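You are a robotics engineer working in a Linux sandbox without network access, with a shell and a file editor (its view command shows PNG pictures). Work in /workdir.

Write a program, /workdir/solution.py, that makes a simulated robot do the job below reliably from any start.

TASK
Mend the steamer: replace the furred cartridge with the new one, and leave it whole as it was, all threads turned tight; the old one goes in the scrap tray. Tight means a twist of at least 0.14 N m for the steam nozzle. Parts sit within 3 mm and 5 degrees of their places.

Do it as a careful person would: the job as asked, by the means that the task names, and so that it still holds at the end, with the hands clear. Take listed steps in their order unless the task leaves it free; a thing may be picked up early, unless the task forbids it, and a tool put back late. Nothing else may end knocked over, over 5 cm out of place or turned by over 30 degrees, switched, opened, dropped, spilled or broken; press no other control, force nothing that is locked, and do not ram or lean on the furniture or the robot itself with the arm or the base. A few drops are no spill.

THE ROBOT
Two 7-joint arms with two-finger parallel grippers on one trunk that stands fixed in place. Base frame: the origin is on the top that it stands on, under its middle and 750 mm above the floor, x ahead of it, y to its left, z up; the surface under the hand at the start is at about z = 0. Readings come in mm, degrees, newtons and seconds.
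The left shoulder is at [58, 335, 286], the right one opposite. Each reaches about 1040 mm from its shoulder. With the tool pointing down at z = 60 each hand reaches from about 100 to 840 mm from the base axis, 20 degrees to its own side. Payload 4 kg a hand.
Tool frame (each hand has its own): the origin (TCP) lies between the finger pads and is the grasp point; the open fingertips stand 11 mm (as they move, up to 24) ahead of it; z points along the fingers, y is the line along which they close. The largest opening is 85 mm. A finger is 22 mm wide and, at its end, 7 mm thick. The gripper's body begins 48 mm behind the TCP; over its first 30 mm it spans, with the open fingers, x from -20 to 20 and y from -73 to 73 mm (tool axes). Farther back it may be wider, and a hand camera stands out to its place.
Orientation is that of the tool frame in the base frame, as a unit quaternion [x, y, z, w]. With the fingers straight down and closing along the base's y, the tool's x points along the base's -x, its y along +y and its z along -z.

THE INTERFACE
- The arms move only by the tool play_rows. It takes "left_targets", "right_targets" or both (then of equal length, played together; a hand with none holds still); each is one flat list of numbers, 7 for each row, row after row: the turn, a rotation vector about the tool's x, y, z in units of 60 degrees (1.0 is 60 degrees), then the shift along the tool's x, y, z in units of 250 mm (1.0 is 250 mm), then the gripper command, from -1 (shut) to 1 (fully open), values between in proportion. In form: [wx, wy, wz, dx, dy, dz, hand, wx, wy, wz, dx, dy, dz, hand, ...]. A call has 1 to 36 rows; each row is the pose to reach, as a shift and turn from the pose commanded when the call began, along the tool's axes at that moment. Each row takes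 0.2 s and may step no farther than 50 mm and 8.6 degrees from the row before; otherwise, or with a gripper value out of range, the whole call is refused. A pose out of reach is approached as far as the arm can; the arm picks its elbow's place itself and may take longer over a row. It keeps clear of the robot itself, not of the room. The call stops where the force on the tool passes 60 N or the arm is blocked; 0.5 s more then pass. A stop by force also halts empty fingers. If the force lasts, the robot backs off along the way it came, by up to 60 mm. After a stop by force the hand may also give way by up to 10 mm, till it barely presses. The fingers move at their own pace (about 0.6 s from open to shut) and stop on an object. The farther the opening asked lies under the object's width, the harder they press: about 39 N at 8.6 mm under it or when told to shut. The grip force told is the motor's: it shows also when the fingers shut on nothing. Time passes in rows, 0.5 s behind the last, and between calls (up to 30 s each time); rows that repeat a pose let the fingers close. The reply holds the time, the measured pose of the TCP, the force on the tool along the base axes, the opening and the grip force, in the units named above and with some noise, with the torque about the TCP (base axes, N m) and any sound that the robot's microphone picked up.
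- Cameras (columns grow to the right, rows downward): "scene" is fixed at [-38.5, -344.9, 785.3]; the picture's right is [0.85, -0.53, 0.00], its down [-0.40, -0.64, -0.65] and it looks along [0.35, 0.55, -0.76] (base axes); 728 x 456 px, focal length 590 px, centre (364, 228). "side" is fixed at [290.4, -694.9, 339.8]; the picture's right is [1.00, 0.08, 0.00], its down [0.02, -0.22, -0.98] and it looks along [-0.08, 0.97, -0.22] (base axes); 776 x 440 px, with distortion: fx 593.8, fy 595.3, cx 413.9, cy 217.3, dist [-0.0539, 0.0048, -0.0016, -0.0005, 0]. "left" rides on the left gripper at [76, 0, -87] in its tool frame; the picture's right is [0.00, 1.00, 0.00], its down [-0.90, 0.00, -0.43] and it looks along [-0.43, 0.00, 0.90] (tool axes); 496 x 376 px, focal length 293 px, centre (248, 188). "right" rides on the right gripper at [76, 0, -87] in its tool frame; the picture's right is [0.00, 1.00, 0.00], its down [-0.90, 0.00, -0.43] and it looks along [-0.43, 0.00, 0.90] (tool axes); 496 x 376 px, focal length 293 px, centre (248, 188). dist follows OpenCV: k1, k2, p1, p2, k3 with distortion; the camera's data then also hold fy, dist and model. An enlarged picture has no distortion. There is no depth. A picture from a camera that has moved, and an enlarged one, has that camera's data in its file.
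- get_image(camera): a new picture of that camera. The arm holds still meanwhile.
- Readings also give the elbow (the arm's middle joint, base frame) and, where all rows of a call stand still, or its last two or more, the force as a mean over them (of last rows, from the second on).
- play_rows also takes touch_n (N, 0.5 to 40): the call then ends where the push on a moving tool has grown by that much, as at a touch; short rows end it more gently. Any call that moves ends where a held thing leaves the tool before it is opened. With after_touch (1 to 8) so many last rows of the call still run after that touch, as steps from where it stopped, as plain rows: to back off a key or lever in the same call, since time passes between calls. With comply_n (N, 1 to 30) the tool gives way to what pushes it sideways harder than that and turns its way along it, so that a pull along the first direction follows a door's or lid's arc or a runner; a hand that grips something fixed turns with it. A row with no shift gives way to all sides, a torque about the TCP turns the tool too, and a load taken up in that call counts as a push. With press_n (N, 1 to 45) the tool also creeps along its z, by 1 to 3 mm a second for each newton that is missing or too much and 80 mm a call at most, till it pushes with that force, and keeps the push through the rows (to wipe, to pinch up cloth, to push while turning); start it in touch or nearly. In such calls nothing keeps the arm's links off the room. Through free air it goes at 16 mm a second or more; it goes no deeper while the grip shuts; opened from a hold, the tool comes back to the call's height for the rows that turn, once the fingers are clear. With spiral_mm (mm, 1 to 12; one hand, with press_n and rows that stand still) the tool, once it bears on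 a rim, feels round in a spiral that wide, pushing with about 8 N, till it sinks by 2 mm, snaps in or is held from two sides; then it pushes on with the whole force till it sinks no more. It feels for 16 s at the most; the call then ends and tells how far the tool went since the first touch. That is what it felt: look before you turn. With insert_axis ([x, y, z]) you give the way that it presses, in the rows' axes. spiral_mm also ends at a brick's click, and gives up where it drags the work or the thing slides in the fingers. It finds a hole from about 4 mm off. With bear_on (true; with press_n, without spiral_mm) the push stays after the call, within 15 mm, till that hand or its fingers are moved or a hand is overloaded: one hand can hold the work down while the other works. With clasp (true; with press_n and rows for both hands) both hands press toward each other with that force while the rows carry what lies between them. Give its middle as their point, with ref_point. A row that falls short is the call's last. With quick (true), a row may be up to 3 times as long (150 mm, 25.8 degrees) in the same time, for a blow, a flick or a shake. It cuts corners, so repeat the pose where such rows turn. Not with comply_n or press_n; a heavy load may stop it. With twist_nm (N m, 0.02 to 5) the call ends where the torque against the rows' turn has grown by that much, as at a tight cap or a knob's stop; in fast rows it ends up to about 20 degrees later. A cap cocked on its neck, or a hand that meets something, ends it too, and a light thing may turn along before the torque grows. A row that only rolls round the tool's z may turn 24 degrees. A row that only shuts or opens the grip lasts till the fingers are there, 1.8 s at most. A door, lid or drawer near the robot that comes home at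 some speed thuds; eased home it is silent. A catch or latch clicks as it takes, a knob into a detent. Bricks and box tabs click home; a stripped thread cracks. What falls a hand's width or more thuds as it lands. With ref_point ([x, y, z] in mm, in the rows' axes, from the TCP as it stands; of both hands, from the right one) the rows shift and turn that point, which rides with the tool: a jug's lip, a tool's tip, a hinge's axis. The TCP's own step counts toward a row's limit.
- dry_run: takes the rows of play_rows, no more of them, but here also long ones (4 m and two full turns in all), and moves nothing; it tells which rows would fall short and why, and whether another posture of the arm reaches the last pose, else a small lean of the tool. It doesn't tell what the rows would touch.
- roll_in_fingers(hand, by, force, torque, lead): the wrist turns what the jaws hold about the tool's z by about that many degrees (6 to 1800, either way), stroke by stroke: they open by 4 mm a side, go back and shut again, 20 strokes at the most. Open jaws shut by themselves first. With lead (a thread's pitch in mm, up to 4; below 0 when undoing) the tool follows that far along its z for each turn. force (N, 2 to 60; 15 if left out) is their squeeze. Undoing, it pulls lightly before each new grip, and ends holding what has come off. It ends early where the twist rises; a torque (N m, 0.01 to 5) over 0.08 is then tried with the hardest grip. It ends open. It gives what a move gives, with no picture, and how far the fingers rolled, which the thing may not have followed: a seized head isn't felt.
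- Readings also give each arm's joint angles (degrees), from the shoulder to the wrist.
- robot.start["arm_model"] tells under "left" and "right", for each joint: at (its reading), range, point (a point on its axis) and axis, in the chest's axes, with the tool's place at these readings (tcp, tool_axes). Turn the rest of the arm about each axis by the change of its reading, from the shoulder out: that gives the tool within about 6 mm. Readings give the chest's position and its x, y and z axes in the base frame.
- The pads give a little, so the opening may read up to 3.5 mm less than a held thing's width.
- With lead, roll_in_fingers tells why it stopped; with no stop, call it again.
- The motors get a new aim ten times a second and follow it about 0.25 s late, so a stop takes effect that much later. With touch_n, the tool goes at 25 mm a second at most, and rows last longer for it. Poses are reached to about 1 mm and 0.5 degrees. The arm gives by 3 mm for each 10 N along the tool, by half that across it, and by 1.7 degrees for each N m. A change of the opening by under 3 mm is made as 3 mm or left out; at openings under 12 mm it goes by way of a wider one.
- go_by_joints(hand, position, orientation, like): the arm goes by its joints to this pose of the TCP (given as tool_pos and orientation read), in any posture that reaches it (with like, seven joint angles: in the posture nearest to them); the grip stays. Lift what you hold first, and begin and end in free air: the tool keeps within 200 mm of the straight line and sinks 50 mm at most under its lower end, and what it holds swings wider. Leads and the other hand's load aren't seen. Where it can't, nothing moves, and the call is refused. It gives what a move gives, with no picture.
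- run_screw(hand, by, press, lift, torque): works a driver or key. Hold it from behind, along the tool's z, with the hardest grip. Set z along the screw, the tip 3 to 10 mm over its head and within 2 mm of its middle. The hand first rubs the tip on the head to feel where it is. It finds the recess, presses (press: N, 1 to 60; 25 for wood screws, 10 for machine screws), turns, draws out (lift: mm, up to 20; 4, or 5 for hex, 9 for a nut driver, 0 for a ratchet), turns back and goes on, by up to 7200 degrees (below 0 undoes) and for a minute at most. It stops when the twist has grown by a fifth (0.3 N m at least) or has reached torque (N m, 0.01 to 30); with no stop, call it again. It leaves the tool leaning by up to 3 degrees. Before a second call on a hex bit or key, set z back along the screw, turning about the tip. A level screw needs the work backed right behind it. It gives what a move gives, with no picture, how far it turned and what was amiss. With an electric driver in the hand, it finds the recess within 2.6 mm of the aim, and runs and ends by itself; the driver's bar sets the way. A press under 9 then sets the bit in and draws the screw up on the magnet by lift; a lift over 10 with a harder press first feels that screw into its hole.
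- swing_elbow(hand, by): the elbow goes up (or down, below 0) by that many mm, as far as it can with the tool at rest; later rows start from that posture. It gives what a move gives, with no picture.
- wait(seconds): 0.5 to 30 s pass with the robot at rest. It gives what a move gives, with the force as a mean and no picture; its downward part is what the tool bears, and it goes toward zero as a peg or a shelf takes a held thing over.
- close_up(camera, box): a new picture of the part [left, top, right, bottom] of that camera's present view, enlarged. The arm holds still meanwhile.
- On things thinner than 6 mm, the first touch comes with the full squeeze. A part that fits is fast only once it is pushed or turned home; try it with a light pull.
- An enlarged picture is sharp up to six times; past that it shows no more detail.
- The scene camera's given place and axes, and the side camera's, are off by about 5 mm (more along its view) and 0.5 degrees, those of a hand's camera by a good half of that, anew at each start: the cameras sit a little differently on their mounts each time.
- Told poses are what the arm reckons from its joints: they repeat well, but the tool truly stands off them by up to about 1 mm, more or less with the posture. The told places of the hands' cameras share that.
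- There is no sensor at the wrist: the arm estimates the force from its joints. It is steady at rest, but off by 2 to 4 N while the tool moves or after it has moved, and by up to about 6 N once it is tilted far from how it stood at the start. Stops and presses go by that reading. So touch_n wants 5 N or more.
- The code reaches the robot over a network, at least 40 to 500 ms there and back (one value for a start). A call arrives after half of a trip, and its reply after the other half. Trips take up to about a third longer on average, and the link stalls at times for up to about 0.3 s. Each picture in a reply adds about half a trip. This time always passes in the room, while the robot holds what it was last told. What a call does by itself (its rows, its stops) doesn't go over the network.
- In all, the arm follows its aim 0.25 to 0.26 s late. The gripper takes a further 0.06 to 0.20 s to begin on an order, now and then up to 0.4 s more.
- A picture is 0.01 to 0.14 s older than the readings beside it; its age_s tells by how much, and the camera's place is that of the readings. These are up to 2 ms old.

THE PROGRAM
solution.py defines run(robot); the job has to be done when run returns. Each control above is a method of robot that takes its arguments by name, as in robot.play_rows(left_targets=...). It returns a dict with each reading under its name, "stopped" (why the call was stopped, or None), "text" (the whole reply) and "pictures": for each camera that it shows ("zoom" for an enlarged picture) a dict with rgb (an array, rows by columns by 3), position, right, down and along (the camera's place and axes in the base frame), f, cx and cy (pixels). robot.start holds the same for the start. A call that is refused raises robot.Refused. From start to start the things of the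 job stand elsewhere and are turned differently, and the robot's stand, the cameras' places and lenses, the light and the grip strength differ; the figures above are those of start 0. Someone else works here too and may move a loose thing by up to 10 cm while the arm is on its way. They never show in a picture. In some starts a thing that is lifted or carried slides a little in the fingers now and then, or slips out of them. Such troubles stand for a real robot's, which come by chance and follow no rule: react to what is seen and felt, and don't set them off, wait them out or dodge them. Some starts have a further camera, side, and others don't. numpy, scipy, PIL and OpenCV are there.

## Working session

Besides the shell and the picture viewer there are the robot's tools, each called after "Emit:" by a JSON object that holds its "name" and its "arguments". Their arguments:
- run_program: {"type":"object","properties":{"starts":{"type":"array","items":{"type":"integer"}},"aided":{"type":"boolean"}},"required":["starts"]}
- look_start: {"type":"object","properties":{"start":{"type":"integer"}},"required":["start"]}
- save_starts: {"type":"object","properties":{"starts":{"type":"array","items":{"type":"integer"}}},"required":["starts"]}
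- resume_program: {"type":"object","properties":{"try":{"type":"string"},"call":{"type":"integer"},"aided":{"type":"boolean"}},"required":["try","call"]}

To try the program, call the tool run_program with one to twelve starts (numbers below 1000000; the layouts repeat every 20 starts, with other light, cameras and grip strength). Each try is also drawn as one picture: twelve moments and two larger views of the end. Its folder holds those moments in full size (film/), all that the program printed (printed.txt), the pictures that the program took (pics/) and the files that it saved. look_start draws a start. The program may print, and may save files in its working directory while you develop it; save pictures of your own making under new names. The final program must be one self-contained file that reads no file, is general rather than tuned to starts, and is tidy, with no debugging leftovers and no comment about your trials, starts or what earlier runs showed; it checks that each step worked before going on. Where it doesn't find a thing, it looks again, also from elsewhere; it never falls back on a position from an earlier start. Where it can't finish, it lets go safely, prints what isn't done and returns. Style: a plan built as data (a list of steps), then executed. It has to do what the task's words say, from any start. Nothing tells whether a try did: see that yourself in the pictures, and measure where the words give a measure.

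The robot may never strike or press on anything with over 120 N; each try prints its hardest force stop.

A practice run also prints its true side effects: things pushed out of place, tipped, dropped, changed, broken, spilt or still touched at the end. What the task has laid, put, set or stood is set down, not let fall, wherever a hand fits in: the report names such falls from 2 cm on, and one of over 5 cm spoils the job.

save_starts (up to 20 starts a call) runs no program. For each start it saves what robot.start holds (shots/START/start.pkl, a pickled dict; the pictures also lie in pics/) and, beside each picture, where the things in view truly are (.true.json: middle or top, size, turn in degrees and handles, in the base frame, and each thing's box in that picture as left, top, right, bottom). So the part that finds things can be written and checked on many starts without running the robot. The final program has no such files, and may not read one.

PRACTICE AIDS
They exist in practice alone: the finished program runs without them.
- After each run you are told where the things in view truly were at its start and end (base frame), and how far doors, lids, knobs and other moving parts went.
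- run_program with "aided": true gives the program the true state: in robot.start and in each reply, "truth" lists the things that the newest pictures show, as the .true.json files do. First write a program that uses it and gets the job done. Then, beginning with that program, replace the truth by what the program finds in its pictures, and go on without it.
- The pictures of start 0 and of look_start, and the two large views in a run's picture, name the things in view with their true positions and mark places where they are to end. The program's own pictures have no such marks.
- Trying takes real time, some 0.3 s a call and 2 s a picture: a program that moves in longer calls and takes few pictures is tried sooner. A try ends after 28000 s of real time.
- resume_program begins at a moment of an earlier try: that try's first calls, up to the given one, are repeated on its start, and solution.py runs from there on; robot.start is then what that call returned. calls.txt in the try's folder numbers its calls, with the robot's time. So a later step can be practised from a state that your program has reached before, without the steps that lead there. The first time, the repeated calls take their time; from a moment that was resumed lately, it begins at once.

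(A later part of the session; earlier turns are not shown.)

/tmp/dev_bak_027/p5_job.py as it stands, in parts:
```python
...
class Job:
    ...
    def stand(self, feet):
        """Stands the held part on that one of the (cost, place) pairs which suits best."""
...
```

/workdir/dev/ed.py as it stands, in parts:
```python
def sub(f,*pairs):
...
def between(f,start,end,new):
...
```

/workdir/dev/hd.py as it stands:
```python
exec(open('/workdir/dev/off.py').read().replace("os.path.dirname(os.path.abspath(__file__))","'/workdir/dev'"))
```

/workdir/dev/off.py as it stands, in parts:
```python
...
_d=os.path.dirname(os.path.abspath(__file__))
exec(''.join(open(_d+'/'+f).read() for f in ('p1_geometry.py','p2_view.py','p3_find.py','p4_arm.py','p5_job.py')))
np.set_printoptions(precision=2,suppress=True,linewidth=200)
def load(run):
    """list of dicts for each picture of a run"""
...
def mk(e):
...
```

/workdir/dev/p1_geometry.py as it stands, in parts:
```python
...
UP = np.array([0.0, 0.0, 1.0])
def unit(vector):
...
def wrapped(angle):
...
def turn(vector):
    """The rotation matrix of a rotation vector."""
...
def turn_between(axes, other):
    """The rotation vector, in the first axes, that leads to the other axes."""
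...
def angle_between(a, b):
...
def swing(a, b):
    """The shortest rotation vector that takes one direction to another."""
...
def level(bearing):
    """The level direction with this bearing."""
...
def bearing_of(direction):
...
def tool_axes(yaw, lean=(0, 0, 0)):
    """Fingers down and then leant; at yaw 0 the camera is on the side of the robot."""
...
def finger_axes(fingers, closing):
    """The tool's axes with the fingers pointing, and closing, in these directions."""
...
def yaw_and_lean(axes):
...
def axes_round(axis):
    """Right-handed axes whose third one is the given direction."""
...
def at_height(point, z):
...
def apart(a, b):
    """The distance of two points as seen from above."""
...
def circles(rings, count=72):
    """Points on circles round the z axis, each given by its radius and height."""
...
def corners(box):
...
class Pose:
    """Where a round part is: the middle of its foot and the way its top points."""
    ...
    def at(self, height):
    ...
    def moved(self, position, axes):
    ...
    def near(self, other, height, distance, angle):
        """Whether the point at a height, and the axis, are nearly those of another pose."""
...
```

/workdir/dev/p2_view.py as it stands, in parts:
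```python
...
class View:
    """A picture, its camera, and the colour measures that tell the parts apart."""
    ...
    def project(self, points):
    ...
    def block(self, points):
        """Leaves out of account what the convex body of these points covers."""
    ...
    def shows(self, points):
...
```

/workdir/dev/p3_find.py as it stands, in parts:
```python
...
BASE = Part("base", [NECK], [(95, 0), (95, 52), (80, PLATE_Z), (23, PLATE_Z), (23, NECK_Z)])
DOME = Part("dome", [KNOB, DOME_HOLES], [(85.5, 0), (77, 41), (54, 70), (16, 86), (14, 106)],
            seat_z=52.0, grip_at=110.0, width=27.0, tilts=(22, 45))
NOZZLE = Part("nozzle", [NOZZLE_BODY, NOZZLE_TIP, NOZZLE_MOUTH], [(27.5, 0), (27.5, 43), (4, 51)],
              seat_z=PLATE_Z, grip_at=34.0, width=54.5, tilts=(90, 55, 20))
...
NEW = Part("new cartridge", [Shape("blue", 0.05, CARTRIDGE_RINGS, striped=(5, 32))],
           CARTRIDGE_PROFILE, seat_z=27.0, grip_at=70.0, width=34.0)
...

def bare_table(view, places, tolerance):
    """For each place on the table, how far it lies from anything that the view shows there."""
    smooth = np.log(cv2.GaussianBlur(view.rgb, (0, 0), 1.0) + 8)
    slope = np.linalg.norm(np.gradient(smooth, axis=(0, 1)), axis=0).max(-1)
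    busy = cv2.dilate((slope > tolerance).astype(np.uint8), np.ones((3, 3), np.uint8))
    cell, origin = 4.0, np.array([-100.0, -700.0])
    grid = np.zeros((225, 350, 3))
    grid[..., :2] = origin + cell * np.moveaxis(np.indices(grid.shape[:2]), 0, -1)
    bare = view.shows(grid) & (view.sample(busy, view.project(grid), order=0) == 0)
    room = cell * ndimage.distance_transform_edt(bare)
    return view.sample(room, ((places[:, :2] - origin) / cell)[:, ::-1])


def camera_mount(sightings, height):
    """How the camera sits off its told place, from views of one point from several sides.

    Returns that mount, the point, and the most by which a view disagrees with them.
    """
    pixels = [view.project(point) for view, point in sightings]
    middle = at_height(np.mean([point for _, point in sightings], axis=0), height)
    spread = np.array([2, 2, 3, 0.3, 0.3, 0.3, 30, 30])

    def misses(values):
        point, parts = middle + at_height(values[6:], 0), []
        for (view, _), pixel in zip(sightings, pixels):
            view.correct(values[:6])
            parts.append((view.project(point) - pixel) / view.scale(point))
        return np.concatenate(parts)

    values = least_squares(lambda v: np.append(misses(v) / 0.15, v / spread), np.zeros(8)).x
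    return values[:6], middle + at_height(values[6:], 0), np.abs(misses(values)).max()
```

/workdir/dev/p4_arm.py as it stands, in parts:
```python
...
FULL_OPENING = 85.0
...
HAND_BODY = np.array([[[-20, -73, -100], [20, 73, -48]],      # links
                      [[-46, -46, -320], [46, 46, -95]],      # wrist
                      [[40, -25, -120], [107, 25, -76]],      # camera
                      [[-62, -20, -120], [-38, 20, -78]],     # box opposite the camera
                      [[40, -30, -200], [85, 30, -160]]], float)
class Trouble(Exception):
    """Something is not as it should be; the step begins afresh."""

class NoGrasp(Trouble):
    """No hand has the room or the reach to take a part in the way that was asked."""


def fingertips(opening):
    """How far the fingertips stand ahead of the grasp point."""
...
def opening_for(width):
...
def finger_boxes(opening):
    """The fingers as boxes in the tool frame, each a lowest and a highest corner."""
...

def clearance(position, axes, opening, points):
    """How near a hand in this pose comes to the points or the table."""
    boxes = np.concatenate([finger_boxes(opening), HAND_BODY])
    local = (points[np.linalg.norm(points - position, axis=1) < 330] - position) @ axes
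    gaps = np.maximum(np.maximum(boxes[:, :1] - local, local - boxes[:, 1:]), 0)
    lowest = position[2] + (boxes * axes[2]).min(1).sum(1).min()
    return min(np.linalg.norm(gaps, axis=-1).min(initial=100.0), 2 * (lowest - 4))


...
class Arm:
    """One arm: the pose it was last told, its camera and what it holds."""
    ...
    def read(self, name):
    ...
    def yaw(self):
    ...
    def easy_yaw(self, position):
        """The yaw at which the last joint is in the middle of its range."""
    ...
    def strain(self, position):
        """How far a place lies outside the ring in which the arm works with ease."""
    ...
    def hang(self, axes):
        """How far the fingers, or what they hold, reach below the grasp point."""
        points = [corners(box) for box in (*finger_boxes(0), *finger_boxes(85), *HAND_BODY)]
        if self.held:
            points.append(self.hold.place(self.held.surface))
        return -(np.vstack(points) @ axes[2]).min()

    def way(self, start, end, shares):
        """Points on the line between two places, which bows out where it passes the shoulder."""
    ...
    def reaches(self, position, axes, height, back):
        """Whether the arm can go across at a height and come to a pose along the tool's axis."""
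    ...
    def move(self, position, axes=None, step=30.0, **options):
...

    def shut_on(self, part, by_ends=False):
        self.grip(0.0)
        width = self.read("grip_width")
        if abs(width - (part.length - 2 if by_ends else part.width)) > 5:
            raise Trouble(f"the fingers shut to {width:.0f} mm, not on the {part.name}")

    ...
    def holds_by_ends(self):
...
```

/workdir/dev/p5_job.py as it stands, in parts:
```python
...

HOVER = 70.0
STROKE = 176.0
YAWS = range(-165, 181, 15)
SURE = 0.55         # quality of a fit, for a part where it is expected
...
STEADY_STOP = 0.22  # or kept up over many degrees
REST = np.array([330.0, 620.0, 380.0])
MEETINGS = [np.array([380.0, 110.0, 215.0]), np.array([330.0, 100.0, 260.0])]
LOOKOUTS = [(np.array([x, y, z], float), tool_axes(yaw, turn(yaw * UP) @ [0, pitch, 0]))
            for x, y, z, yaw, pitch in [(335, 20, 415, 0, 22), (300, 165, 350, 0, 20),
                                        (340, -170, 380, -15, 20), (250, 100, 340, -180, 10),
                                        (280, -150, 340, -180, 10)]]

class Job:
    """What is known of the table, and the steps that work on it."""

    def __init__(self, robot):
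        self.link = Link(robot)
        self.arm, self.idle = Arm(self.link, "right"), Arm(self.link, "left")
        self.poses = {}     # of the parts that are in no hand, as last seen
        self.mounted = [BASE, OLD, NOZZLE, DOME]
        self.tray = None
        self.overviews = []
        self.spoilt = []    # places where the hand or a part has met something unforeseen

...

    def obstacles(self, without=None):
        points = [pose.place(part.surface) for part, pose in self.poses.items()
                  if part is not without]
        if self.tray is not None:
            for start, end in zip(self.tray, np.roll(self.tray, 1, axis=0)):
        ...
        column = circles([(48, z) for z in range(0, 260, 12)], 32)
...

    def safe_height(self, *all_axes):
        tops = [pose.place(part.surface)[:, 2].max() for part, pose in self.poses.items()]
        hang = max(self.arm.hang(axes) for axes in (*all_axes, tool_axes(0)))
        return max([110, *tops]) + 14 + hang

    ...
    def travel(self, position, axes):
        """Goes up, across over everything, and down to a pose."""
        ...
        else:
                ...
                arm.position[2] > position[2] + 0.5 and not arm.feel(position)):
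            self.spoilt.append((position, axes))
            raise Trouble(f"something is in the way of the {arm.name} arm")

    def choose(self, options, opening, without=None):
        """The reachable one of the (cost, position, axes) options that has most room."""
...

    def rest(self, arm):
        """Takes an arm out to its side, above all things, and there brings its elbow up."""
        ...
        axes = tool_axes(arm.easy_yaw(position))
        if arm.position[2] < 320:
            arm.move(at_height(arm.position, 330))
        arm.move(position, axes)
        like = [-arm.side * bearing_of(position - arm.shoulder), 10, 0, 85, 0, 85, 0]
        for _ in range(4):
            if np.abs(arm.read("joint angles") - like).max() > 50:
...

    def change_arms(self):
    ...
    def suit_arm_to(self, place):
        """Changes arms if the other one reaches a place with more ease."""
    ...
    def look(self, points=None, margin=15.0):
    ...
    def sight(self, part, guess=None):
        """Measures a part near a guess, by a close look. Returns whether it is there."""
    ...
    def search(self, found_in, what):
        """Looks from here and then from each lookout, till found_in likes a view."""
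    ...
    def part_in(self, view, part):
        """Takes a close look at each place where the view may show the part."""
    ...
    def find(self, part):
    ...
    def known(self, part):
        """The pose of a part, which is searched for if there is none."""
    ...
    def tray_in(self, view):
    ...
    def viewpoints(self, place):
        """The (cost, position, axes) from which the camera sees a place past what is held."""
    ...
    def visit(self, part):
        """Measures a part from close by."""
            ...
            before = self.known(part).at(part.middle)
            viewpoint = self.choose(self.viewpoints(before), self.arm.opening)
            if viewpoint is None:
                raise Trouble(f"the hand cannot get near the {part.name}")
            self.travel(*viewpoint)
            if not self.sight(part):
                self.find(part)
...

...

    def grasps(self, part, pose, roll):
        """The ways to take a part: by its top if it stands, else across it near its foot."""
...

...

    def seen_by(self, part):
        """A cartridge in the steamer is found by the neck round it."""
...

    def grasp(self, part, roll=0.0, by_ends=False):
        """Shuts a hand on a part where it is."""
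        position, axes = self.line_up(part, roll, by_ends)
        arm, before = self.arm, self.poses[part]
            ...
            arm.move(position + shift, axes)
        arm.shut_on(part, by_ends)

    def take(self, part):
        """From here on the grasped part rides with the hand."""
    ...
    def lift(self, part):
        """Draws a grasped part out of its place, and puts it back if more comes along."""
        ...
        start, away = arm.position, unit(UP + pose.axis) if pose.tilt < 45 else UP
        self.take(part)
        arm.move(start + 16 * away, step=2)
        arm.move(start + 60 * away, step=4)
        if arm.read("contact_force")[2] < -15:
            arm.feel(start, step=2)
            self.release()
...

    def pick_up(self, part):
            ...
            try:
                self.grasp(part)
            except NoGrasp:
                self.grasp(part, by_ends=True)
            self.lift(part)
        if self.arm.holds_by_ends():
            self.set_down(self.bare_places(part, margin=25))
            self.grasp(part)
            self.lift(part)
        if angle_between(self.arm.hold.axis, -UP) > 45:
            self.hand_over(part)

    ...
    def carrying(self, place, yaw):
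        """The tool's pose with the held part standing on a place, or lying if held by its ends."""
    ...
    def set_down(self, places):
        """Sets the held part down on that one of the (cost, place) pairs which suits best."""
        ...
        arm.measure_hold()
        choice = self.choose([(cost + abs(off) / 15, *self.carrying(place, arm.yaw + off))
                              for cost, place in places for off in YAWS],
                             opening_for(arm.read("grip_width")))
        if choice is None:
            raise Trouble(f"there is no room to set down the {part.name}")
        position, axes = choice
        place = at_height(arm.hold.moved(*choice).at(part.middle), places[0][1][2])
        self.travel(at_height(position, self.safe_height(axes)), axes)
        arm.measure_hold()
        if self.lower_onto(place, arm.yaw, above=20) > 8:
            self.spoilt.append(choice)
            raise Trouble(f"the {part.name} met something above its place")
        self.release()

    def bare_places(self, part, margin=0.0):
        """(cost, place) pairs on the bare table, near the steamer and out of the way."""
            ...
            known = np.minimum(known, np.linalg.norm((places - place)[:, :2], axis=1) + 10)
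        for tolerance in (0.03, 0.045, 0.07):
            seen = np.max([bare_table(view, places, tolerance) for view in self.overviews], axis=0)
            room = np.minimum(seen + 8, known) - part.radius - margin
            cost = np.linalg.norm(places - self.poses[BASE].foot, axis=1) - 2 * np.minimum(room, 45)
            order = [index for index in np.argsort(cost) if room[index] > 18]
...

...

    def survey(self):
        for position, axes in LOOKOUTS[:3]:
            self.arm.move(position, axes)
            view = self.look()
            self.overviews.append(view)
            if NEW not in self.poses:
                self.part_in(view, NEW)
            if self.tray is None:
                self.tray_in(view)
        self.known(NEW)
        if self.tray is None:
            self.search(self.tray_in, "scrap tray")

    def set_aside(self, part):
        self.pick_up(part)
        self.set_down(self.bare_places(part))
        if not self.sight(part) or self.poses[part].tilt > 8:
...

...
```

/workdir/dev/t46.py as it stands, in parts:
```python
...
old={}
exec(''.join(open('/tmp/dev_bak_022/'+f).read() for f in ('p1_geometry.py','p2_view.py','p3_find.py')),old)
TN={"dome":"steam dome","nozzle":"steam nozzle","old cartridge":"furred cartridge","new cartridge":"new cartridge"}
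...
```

```bash
cd /workdir/dev; cat ed.py; cat > /tmp/e1.py <<'E'
from ed import *
s=open('p3_find.py').read()
i=s.index('def bare_table(view, places, tolerance):'); j=s.index('def camera_mount(')
s=s[:i]+'''class TableMap:
    """Where views have shown the table bare, and so the air before it empty.

    A sharp shadow looks like a thing, so it is mapped with several tolerances for edges.
    """

    TOLERANCES = (0.03, 0.05, 0.1, 0.15)
    CELL, ORIGIN, CELLS = 4.0, np.array([-100.0, -700.0]), (225, 350)
    LEAST_RADIUS = 30.0     # of a bare patch; a smaller one may be the face of a thing

    def __init__(self):
        self.bare = {tolerance: np.zeros(self.CELLS, bool) for tolerance in self.TOLERANCES}
        self.hidden = []    # for each view: its eye, and how far each cell is from a bare one

    def depth(self, cells):
        return self.CELL * ndimage.distance_transform_edt(cells)

    def sample(self, values, places):
        return View.sample(values, ((places[:, :2] - self.ORIGIN) / self.CELL)[:, ::-1])

    def add(self, view):
        grid = np.zeros((*self.CELLS, 3))
        grid[..., :2] = self.ORIGIN + self.CELL * np.moveaxis(np.indices(self.CELLS), 0, -1)
        colour = np.log(cv2.GaussianBlur(view.rgb, (0, 0), 1.0) + 8)
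        slope, hue_slope = (np.linalg.norm(np.gradient(image, axis=(0, 1)), axis=0).max(-1)
                            for image in (colour, colour - colour.mean(-1, keepdims=True)))
        for tolerance in self.TOLERANCES:
            edges = (slope > tolerance) | (hue_slope > 0.012 + tolerance / 15)
            edges = cv2.dilate(edges.astype(np.uint8), np.ones((3, 3), np.uint8))
            plain = view.shows(grid) & (view.sample(edges, view.project(grid), order=0) == 0)
            bare = self.depth(self.depth(plain) <= self.LEAST_RADIUS) <= self.LEAST_RADIUS
            self.bare[tolerance] |= bare
            if tolerance == self.TOLERANCES[1]:
                self.hidden.append((view.position, self.depth(~bare)))

    def room(self, places, tolerance):
        """How far each place on the table lies from all that is not bare."""
        return self.sample(self.depth(self.bare[tolerance]), places)

    def doubt(self, points):
        """How deep each point lies in space that no view has seen through."""
        return np.min([self.sample(depth, eye + (points - eye) * eye[2] / (eye[2] - points[:, 2:]))
                       for eye, depth in self.hidden], axis=0)


'''+s[j:]
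open('p3_find.py','w').write(s)
s=open('p5_job.py').read()
def rep(a,b):
    global s
    assert s.count(a)==1,a; s=s.replace(a,b)
rep("        self.overviews = []\n","        self.table = TableMap()\n")
rep("            self.overviews.append(view)\n","            self.table.add(view)\n")
rep('''        for tolerance in (0.03, 0.045, 0.07):
            seen = np.max([bare_table(view, places, tolerance) for view in self.overviews], axis=0)
            room = np.minimum(seen + 8, known) - part.radius - margin
''','''        for tolerance in TableMap.TOLERANCES:
            room = np.minimum(self.table.room(places, tolerance) + 8, known) - part.radius - margin
''')
open('p5_job.py','w').write(s)
E
PYTHONPATH=. python3 /tmp/e1.py; cat > t55.py <<'E'
exec(open('/workdir/dev/hd.py').read())
D=pickle.load(open('/tmp/overviews.pkl','rb'))
U={}
for r,x in D.items(): U.setdefault(r.split('start')[1],x)
U['2808']=D['032_start2808']
def tmap(ov):
    m=TableMap()
    for e in ov: m.add(mk(e))
    return m
if __name__=='__main__':
  ims=[]
  for s in sys.argv[1:]:
    m=tmap(U[s][0]); g=np.zeros((*m.CELLS,3)); g[...,:2]=m.ORIGIN+4*np.moveaxis(np.indices(m.CELLS),0,-1)
    im=np.zeros((*m.CELLS,3),np.uint8)
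    for k,t in enumerate(m.TOLERANCES[::-1]): im[m.bare[t]]=[(90,0,0),(0,0,200),(0,200,200),(255,255,255)][k]
    row=[im]
    for z in (20,100):
        g[...,2]=z; d=m.doubt(g.reshape(-1,3)).reshape(m.CELLS); row.append(cv2.applyColorMap(np.clip(d*4,0,255).astype(np.uint8),cv2.COLORMAP_VIRIDIS))
    for im in row:
        for n,t in U[s][1].items():
            if t['centre'][2]<0: continue
            c=(np.array(t['centre'][:2])-m.ORIGIN)/4
            cv2.polylines(im,[np.round(cv2.boxPoints((tuple(c),tuple(np.array(t['size'][:2])/4),t['yaw']))[:,::-1]).astype(np.int32)],True,(0,160,0) if im is row[0] else (0,0,255),1)
    ims.append(np.hstack([cv2.resize(i[15:185,30:320],None,fx=1.45,fy=1.45) for i in row]))
  cv2.imwrite('/tmp/a.png',np.vstack(ims))
E
python3 t55.py 2808 13 49 0
```

```text
def sub(f,*pairs):
    s=open(f).read()
    for a,b in zip(pairs[::2],pairs[1::2]):
        assert s.count(a)==1,(s.count(a),a)
        s=s.replace(a,b)
    open(f,'w').write(s)
def between(f,start,end,new):
    s=open(f).read(); assert s.count(start)==1,(s.count(start),start)
    a=s.index(start); b=s.index(end,a+1)
    open(f,'w').write(s[:a]+new+s[b:])
```

View /tmp/a.png

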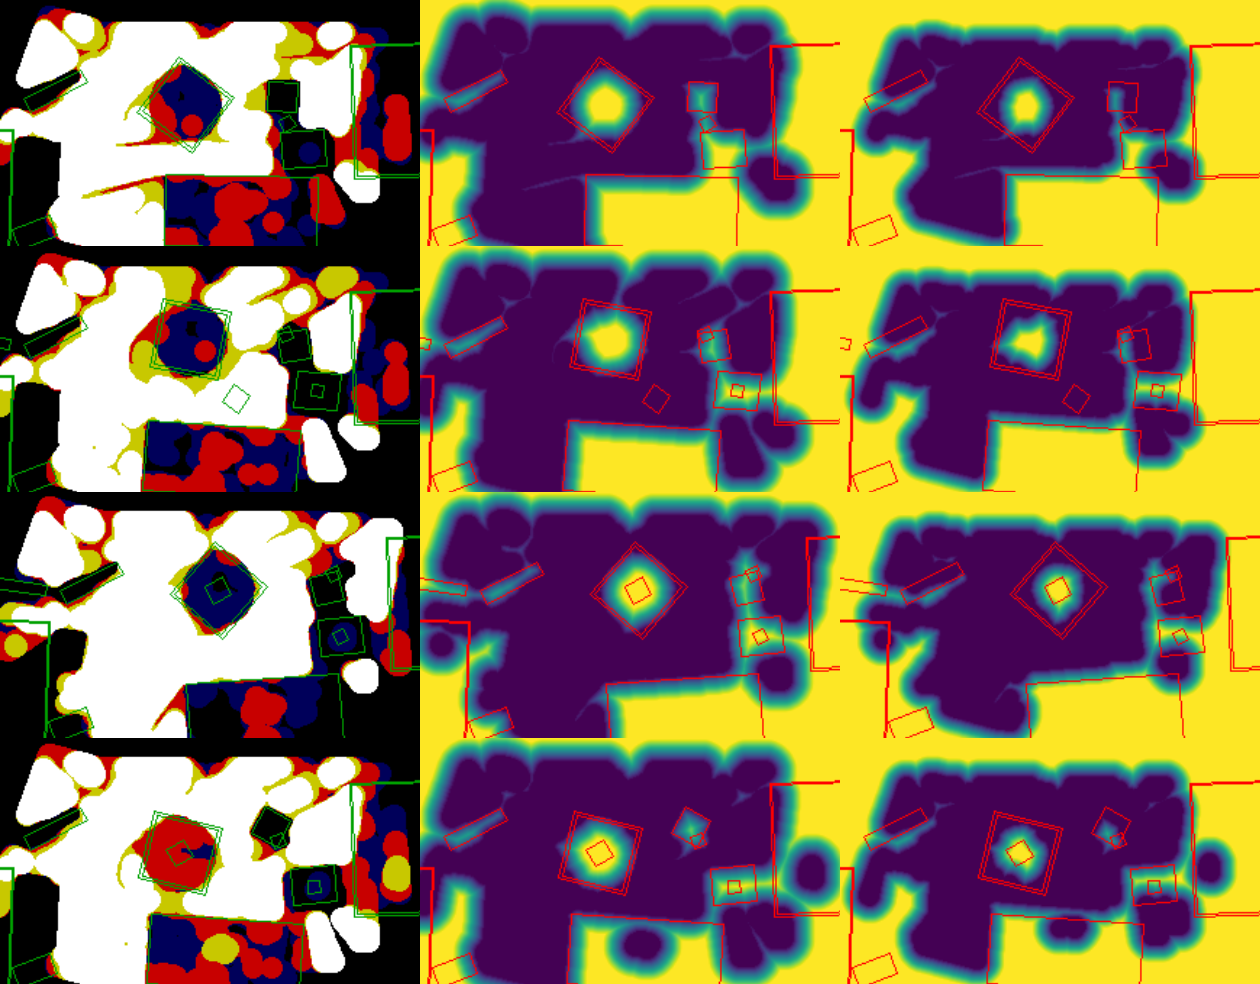

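```bash
cd /workdir/dev; cat > /tmp/e2.py <<'E'
from ed import *
sub('p3_find.py',
'''    LEAST_RADIUS = 30.0     # of a bare patch; a smaller one may be the face of a thing
''','''    PATCH, PASSAGE = 45.0, 18.0     # least radii of plain patches, and of what leads on from them
''',
'''            bare = self.depth(self.depth(plain) <= self.LEAST_RADIUS) <= self.LEAST_RADIUS
''','''            radii = self.depth(plain)
            middles = ndimage.binary_propagation(radii > self.PATCH, mask=radii > self.PASSAGE)
            bare = plain & (self.depth(~middles) <= self.PASSAGE)
''')
sub('p4_arm.py',
'''def clearance(position, axes, opening, points):
    """How near a hand in this pose comes to the points or the table."""
    boxes = np.concatenate([finger_boxes(opening), HAND_BODY])
''','''def hand_boxes(opening):
    return np.concatenate([finger_boxes(opening), HAND_BODY])


def hand_corners(opening):
    return np.vstack([corners(box) for box in hand_boxes(opening)])


def clearance(position, axes, opening, points):
    """How near a hand in this pose comes to the points or the table."""
    boxes = hand_boxes(opening)
''',
'''        points = [corners(box) for box in (*finger_boxes(0), *finger_boxes(85), *HAND_BODY)]
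''','''        points = [hand_corners(0), hand_corners(FULL_OPENING)]
''',
'''class NoGrasp(Trouble):
    """No hand has the room or the reach to take a part in the way that was asked."""


''','',
'''    def shut_on(self, part, by_ends=False):
''','''    def shut_on(self, part, by_ends=False):
''')
sub('p5_job.py',
'''HOVER = 70.0
''','''HOVER = 70.0
LOW_THINGS = 110.0  # the height that is allowed for whatever else stands among the parts
''',
"return max([110, *tops]) + 14 + hang","return max([LOW_THINGS, *tops]) + 14 + hang",
'''class Job:
''','''class Choice(namedtuple("Choice", "cost arm position axes opening")):
    """A pose that a hand might take."""

    def like(self, other):
        return (self.arm is other.arm and np.linalg.norm(self.position - other.position) < 20
                and np.linalg.norm(turn_between(self.axes, other.axes)) < 20)


class Job:
''')
between('p5_job.py','    def choose(self, options','    def rest(self','''    def rate(self, arm, options, opening, without=None):
        """Those (cost, position, axes) options that leave a hand room, at their full cost."""
        points = self.obstacles(without)
        for cost, position, axes in options:
            roll = abs(wrapped(yaw_and_lean(axes)[0] - arm.easy_yaw(position)))
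            room = clearance(position, axes, opening, points)
            tried = sum(np.linalg.norm(np.cross(position - place, way[:, 2])) < 15
                        and angle_between(axes[:, 1], way[:, 1]) < 25 for place, way in self.spoilt)
            if roll < 150 and room > 1:
                cost += 0.1 * max(roll - 100, 0) + 15 * tried - min(room, 14)
                yield Choice(cost, arm, position, axes, opening)

    def choose(self, choices, purpose):
        """The cheapest choice that its arm can reach, which then is the arm at work."""
        failed = []
        for choice in sorted(choices, key=lambda entry: entry.cost):
            if len(failed) < 90 and not any(choice.like(other) for other in failed):
                if choice.arm is not self.arm:
                    self.change_arms()
                height = self.safe_height(self.arm.axes, choice.axes)
                if self.arm.reaches(choice.position, choice.axes, height, HOVER):
                    return choice
                failed.append(choice)
        raise Trouble(f"there is no way to {purpose}")

''')
sub('p5_job.py',
'''        if arm.position[2] < 320:
            arm.move(at_height(arm.position, 330))
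        arm.move(position, axes)
''','''        if arm.position[2] < 320:
            arm.move(at_height(arm.position, 330))
        if np.linalg.norm(arm.position - position) > 5:
            arm.move(position, axes)
''',
'''            viewpoint = self.choose(self.viewpoints(before), self.arm.opening)
            if viewpoint is None:
                raise Trouble(f"the hand cannot get near the {part.name}")
            self.travel(*viewpoint)
''','''            choice = self.choose(self.rate(self.arm, self.viewpoints(before), self.arm.opening),
                                 f"get near the {part.name}")
            self.travel(choice.position, choice.axes)
''')
between('p5_job.py','    def grasps(self, part','    def seen_by(self','''    def top_grasps(self, part, pose, yaw):
        """The ways to take a part by its top, best at a yaw."""
        slants = (0,) if part in self.mounted else (0, 18, -18, 33, -33)
        for off, slant in itertools.product(YAWS, slants):
            axes = tool_axes(yaw + off, swing(UP, pose.axis)) @ turn([0, slant, 0])
            cost = (abs(off) / 60 + abs(slant) / (8 if pose.tilt > 12 else 2)
                    + angle_between(axes[:, 2], -UP) / 10)
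            yield cost, pose.at(part.grip_at - 12) - (12 + abs(slant) / 9) * axes[:, 2], axes

    @staticmethod
    def side_grasps(part, pose):
        """The ways to take a part that does not stand across it, near its foot."""
        across = unit(-UP + pose.axis[2] * pose.axis + 1e-3 * level(0))
        rounds, leans = range(-30, 31, 15), (0, 15, 30)
        if pose.tilt > 130:
            rounds, leans = range(0, 360, 20), (30, 45, 60)
        heights = (10,) if part is NOZZLE else (20, 14)
        for about, lean, sign, height, depth in itertools.product(
                rounds, leans, (1, -1), heights, (12, 9)):
            straight = turn(about * pose.axis) @ across
            closing = unit(np.cross(straight, pose.axis))
            fingers = turn(lean * closing) @ straight
            cost = (angle_between(fingers, -UP) / 8 + (sign < 0)
                    + (heights[0] - height + 12 - depth) / 3)
            yield cost, pose.at(height) - depth * fingers, finger_axes(fingers, sign * closing)

    @staticmethod
    def end_grasps(part, pose):
        """The ways to take a lying part by its two ends, only to lay it down elsewhere."""
        if abs(pose.tilt - 90) < 25:
            for sign, about in itertools.product((1, -1), range(-48, 49, 12)):
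                fingers = turn(about * pose.axis) @ unit(-UP + pose.axis[2] * pose.axis)
                position = pose.at(part.length / 2) - (6 + abs(about) / 16) * fingers
                yield 10 + abs(about) / 12, position, finger_axes(fingers, sign * pose.axis)

    def wary(self, options, opening):
        """The options, each dearer for how far the hand goes where something may stand."""
        hand = hand_corners(opening)
        for cost, position, axes in options:
            points = position + hand @ axes.T
            doubt = self.table.doubt(points[points[:, 2] < LOW_THINGS + 15]).max(initial=0)
            touches = sum(apart(position, place) < 80 for place, _ in self.spoilt)
            yield cost + DOUBT * (1 + touches) * doubt, position, axes

    def grasps(self, arm, part, roll):
        """All choices by which an arm might take a part."""
        pose, opening = self.poses[part], opening_for(part.width)
        if pose.tilt < 35 or part is DOME:
            kinds = [(self.top_grasps(part, pose, arm.easy_yaw(pose.foot) + roll), opening)]
        else:
            wide = opening_for(part.length)
            kinds = [(self.wary(self.side_grasps(part, pose), opening), opening),
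                     (self.wary(self.end_grasps(part, pose), wide), wide)]
        extra = 10 * (arm is self.idle) + arm.strain(pose.foot) / 20
        return [choice._replace(cost=choice.cost + extra)
                for options, width in kinds for choice in self.rate(arm, options, width, part)]

    def line_up(self, part, roll):
        """Brings an open hand to hover over a part. Returns the pose in which to shut it."""
        for _ in range(5):
            self.suit_arm_to(self.known(part).foot)
            if apart(self.arm.position, self.poses[part].foot) > 120:
                self.visit(self.seen_by(part))
            before = self.poses[part]
            choices = self.grasps(self.arm, part, roll) + self.grasps(self.idle, part, roll)
            try:
                _, arm, position, axes, arm.opening = self.choose(choices, f"take the {part.name}")
            except Trouble:
                if part not in self.mounted:
                    del self.poses[part]
                raise
            self.travel(position - HOVER * axes[:, 2], axes)
            if not self.sight(self.seen_by(part)):
                self.find(self.seen_by(part))
                continue
            after = self.poses[part]
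            if after.near(before, part.middle, 9, 9):
                rotation = turn(swing(before.axis, after.axis))
                return after.foot + rotation @ (position - before.foot), rotation @ axes
        raise Trouble(f"the {part.name} does not stay where it was seen")

''')
sub('p5_job.py',
"def grasp(self, part, roll=0.0, by_ends=False):","def grasp(self, part, roll=0.0):",
"self.line_up(part, roll, by_ends)","self.line_up(part, roll)",
"        arm.shut_on(part, by_ends)\n","        arm.shut_on(part, by_ends=abs(axes[:, 1] @ before.axis) > 0.8)\n",
'''        self.take(part)
        arm.move(start + 16 * away, step=2)
''','''        self.take(part)
        if arm.holds_by_ends():
            away = -arm.axes[:, 2]
        arm.move(start + 16 * away, step=2)
''',
'''            try:
                self.grasp(part)
            except NoGrasp:
                self.grasp(part, by_ends=True)
            self.lift(part)
        if self.arm.holds_by_ends():
            self.set_down(self.bare_places(part, margin=25))
            self.grasp(part)
            self.lift(part)
''','''            self.grasp(part)
            self.lift(part)
        if self.arm.holds_by_ends():
            self.set_down(self.bare_places(part, margin=35))
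            self.grasp(part)
            self.lift(part)
        if self.arm.holds_by_ends():
            raise Trouble(f"the {part.name} can only be had by its ends")
''',
'''        choice = self.choose([(cost + abs(off) / 15, *self.carrying(place, arm.yaw + off))
                              for cost, place in places for off in YAWS],
                             opening_for(arm.read("grip_width")))
        if choice is None:
            raise Trouble(f"there is no room to set down the {part.name}")
        position, axes = choice
        place = at_height(arm.hold.moved(*choice).at(part.middle), places[0][1][2])
''','''        options = [(cost + abs(off) / 15, *self.carrying(place, arm.yaw + off))
                   for cost, place in places for off in YAWS]
        _, _, position, axes, _ = self.choose(
            self.rate(arm, options, opening_for(arm.read("grip_width"))),
            f"set down the {part.name}")
        place = at_height(arm.hold.moved(position, axes).at(part.middle), places[0][1][2])
''',
"            self.spoilt.append(choice)\n","            self.spoilt.append((position, axes))\n",
"REST = np.array","DOUBT = 0.3         # cost of each mm by which a hand enters space that was not seen empty\nREST = np.array")
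E
PYTHONPATH=. python3 /tmp/e2.py; cat > t56.py <<'E'
exec(open('/workdir/dev/t55.py').read().split("\nif __name__")[0])
def boxpts(c,size,yaw,z0,z1,taper=0,step=5):
    P=[]
    for z in np.linspace(z0,z1,max(2,int((z1-z0)/step)+1)):
        h=np.array(size[:2])/2-taper*(z1-z)/(z1-z0)
        for a in (0,1):
            for s in (1,-1):
                u=np.arange(-h[1-a],h[1-a],step); p=np.zeros((len(u),3)); p[:,a]=s*h[a]; p[:,1-a]=u; p[:,2]=z; P.append(p)
    return np.vstack(P)@turn(yaw*UP).T+at_height(c,0)
def world(T):
    W={}
    t=T['storage box']; W['box']=np.vstack([boxpts(t['centre'],t['size'],t['yaw'],0,100,12),boxpts(t['centre'],[233,367],t['yaw'],92,107)])
    t=T['cap steamer leaflet']; R=turn(t['yaw']*UP); back=R[:,1]*np.sign(R[0,1])
    W['leaflet']=np.array([at_height(t['centre'],0)+u*R[:,0]+back*(-96+z*0.6)+z*UP for u in range(-210,211,5) for z in range(0,265,5)])
    t=T['cartridge board']; W['board']=np.vstack([boxpts(t['centre'],t['size'],t['yaw'],0,8),circles([(24,z) for z in (10,16,24)])+at_height(t['centre'],0)])
    if 'cap brush' in T: t=T['cap brush']; W['brush']=boxpts(t['centre'],t['size'],t['yaw'],0,32)
    return W
def mkjob(ov,T):
    j=Job.__new__(Job); j.table=tmap(ov)
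    j.arm,j.idle=Arm.__new__(Arm),Arm.__new__(Arm); j.arm.shoulder=np.array([58,-335,286.]); j.idle.shoulder=np.array([58,335,286.])
    c=np.array(T['cap steamer']['centre']); j.spoilt=[]; j.mounted=[BASE]
    j.poses={BASE:Pose(at_height(c,0))}
    t=T['scrap tray']; j.tray=np.array([at_height(p,30) for p in cv2.boxPoints((tuple(t['centre'][:2]),tuple(t['size'][:2]),t['yaw']))])
    return j
def attempts(j,pose,W,n=4):
    j.poses[NEW]=pose; j.spoilt=[]; out=[]
    if j.idle.strain(pose.foot)<j.arm.strain(pose.foot): j.arm,j.idle=j.idle,j.arm
    pts=np.vstack(list(W.values()))
    for k in range(n):
        ch=j.grasps(j.arm,NEW,0)+j.grasps(j.idle,NEW,0)
        if not ch: out.append('none'); break
        c=min(ch,key=lambda c:c.cost)
        room=min(clearance(c.position-b*c.axes[:,2],c.axes,c.opening,pts) for b in (0,20,45,70))
        out.append(('E' if c.opening>80 else 'S')+f"{angle_between(c.axes[:,2],-UP):.0f}"+('+' if room>0.5 else 'x'))
        if room>0.5: break
        j.spoilt.append((c.position,c.axes))
    return ' '.join(out)
if __name__=='__main__':
  DOUBT=float(sys.argv[1]); rng=np.random.default_rng(0)
  from collections import Counter
  C={}
  for s in list(U)[int(sys.argv[2])::3]:
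    ov,T=U[s]
    if 'storage box' not in T: continue
    j=mkjob(ov,T); W=world(T)
    for kind in ('box','box','leaflet','board','free','free'):
        for _ in range(200):
            if kind=='free': m=np.array([rng.uniform(150,430),rng.uniform(-200,380),17]); ax=level(rng.uniform(0,360))
            else:
                low=W[kind][W[kind][:,2]<18]; p=low[rng.integers(len(low))]; ax=level(rng.uniform(0,360)); m=at_height(p,17)+rng.uniform(17.5,24)*np.cross(UP,ax)
                if m[0]>450 or m[0]<130 or m[1]>T['storage box']['centre'][1]-100: continue
            pose=Pose(m-35*ax,ax); j.poses.pop(NEW,None)
            allp=np.vstack([*W.values(),j.obstacles()]); loc=(allp-pose.foot)@axes_round(ax)
            if ((np.hypot(loc[:,0],loc[:,1])<17)&(loc[:,2]>0)&(loc[:,2]<70)).any() or apart(m,j.poses[BASE].foot)<115 or apart(m,j.tray.mean(0))<65 or (kind!='board' and apart(m,T['cartridge board']['centre'])<50): continue
            C.setdefault(kind,[]).append(attempts(j,pose,W)); break
  for k,v in C.items():
      print(k,len(v),'first ok',sum(a.split()[0][-1]=='+' for a in v),'ok',sum(a[-1]=='+' for a in v),'ends',sum(a.split()[-1][0]=='E' for a in v),[a for a in v if a.split()[0][-1]!='+'])
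E
time python3 t56.py 0.3 0
```

```text
box 22 first ok 18 ok 18 ends 20 ['S0x S0x E0x S0x', 'S0x S0x S30x S0x', 'E48x E48x E48x E36x', 'S0x S0x S0x E0x']
leaflet 17 first ok 14 ok 16 ends 15 ['S0x E12+', 'S0x S0x S0x S0x', 'S0x S0x E12+']
board 17 first ok 16 ok 17 ends 6 ['S0x E0+']
free 34 first ok 31 ok 31 ends 14 ['none', 'S0x E0x E12x E0x', 'S15x E48x S30x E48x']
real	0m39.503s
user	0m38.600s
sys	0m0.533s
```

```bash
cd /workdir/dev; cat > /tmp/e3.py <<'E'
from ed import *
sub('p3_find.py',
'''    def add(self, view):
        grid''','''    def add(self, view, known):
        """Takes in a view. What the known bodies, each given by points, cover is in no doubt."""
        grid''',
'''                self.hidden.append((view.position, self.depth(~bare)))
''','''                for points in known:
                    view.block(points)
                covered = view.shows(grid) != shown
                self.hidden.append((view.position, self.depth(~(bare | covered))))
''',
'''        for tolerance in self.TOLERANCES:
            edges = (slope''','''        shown = view.shows(grid)
        for tolerance in self.TOLERANCES:
            edges = (slope''',
"plain = view.shows(grid) & (view","plain = shown & (view")
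between('p5_job.py','    def survey(self):','    def set_aside(','''    def survey(self):
        views = []
        for position, axes in LOOKOUTS[:3]:
            self.arm.move(position, axes)
            views.append(self.look())
            if NEW not in self.poses:
                self.part_in(views[-1], NEW)
            if self.tray is None:
                self.tray_in(views[-1])
        self.known(NEW)
        if self.tray is None:
            self.search(self.tray_in, "scrap tray")
        for view in views:
            self.table.add(view, self.bodies())

''')
between('p5_job.py','    def obstacles(self','    def safe_height','''    def bodies(self, without=None):
        """Points on each of the things whose place is known."""
        bodies = [pose.place(part.surface) for part, pose in self.poses.items()
                  if part is not without]
        if self.tray is not None:
            rim = np.linspace(self.tray, np.roll(self.tray, 1, axis=0), 30).reshape(-1, 3)
            bodies.append(np.vstack([rim - drop * UP for drop in (0, 10, 20)]))
        return bodies

    def obstacles(self, without=None):
        column = circles([(48, z) for z in range(0, 260, 12)], 32)
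        columns = [at_height(arm.shoulder, 0) + column for arm in (self.arm, self.idle)]
        return np.vstack(self.bodies(without) + columns)

''')
sub('t56.py',"j.table=tmap(ov)","j.table=TableMap()",
"    return j\n","""    j.poses[DOME]=Pose(at_height(c,52)); t=T['new cartridge']
    for e in ov: j.table.add(mk(e),j.bodies())
    del j.poses[DOME]
    return j
""",
"C.setdefault(kind,[]).append(attempts(j,pose,W)); break","a=attempts(j,pose,W); C.setdefault(kind,[]).append(a if a.split()[0][-1]=='+' else f'{s} {m.round()[:2]} {bearing_of(ax):.0f}: '+a); break",
"a.split()[0][-1]=='+' for","':' not in a for","if a.split()[0][-1]!='+'])","if ':' in a])",
"            pose=Pose(m-35*ax,ax); j.poses.pop(NEW,None)\n","""            pose=Pose(m-35*ax,ax); j.poses.pop(NEW,None)
            t=T['cap steamer leaflet']; l=(m-t['centre'])@turn(t['yaw']*UP)
            if abs(l[0])<215 and abs(l[1])<100: continue
""")
E
PYTHONPATH=. python3 /tmp/e3.py; (python3 t56.py 0.3 0 > /tmp/o1 & python3 t56.py 0.3 1 > /tmp/o2; wait; cat /tmp/o1 /tmp/o2)
```

```text
box 22 first ok 18 ok 18 ends 20 ['17 [178. 383.] 179: S0x S0x E0x S0x', '4 [134. 383.] 179: S0x S0x S30x S0x', '45 [430. 443.] -163: E48x E48x E48x E36x', '45 [144. 430.] 179: S0x S0x S0x E0x']
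leaflet 17 first ok 14 ok 16 ends 15 ['4 [450. 186.] 103: S0x E12+', '48 [435. 147.] 87: S0x S0x S0x S0x', '54 [424. 158.] 103: S0x S0x E12+']
board 17 first ok 16 ok 17 ends 6 ['45 [212. 295.] -2: S0x E0+']
free 34 first ok 31 ok 31 ends 14 ['3 [281. 299.] 140: none', '48 [203. 323.] -69: S0x E0x E12x E0x', '57 [284. 370.] 137: S15x E48x S30x E48x']
box 26 first ok 21 ok 21 ends 24 ['18 [144. 383.] -178: S0x S0x S0x S30x', '105 [137. 430.] -172: S0x S0x E0x E0x', '10 [448. 399.] -126: E12x E48x E12x E48x', '43 [162. 381.] 177: S0x S0x S0x S0x', '52 [446. 399.] -145: E12x E48x E48x E36x']
leaflet 17 first ok 16 ok 17 ends 14 ['11 [ 446. -190.] 83: S15x E36+']
board 17 first ok 17 ok 17 ends 5 []
free 34 first ok 32 ok 32 ends 13 ['55 [166. 362.] -77: E12x E48x E0x E48x', '58 [189. 360.] 162: S0x S0x S0x S0x']
```

```bash
cd /workdir/dev; wc -l p*.py; cat build.sh; ls /workdir/runs | tail -5
```

```text
  130 p1_geometry.py
  173 p2_view.py
  178 p2_vision.py
  251 p3_find.py
  286 p4_arm.py
  790 p5_job.py
 1808 total
#!/bin/bash
# build.sh [dev] [extra.py]
cd /workdir/dev
cat p1_geometry.py p2_view.py p3_find.py p4_arm.py p5_job.py > ../solution.py
[ "$1" = dev ] && cat devtail.py >> ../solution.py
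[ -n "$2" ] && cat "$2" >> ../solution.py
python3 -m pyflakes ../solution.py 2>/dev/null | grep -v redefinition; python3 -c "import ast;ast.parse(open('../solution.py').read())"; wc -l ../solution.py
031_start2707
031_start2808
031_start2909
032_start2707
032_start2808
```

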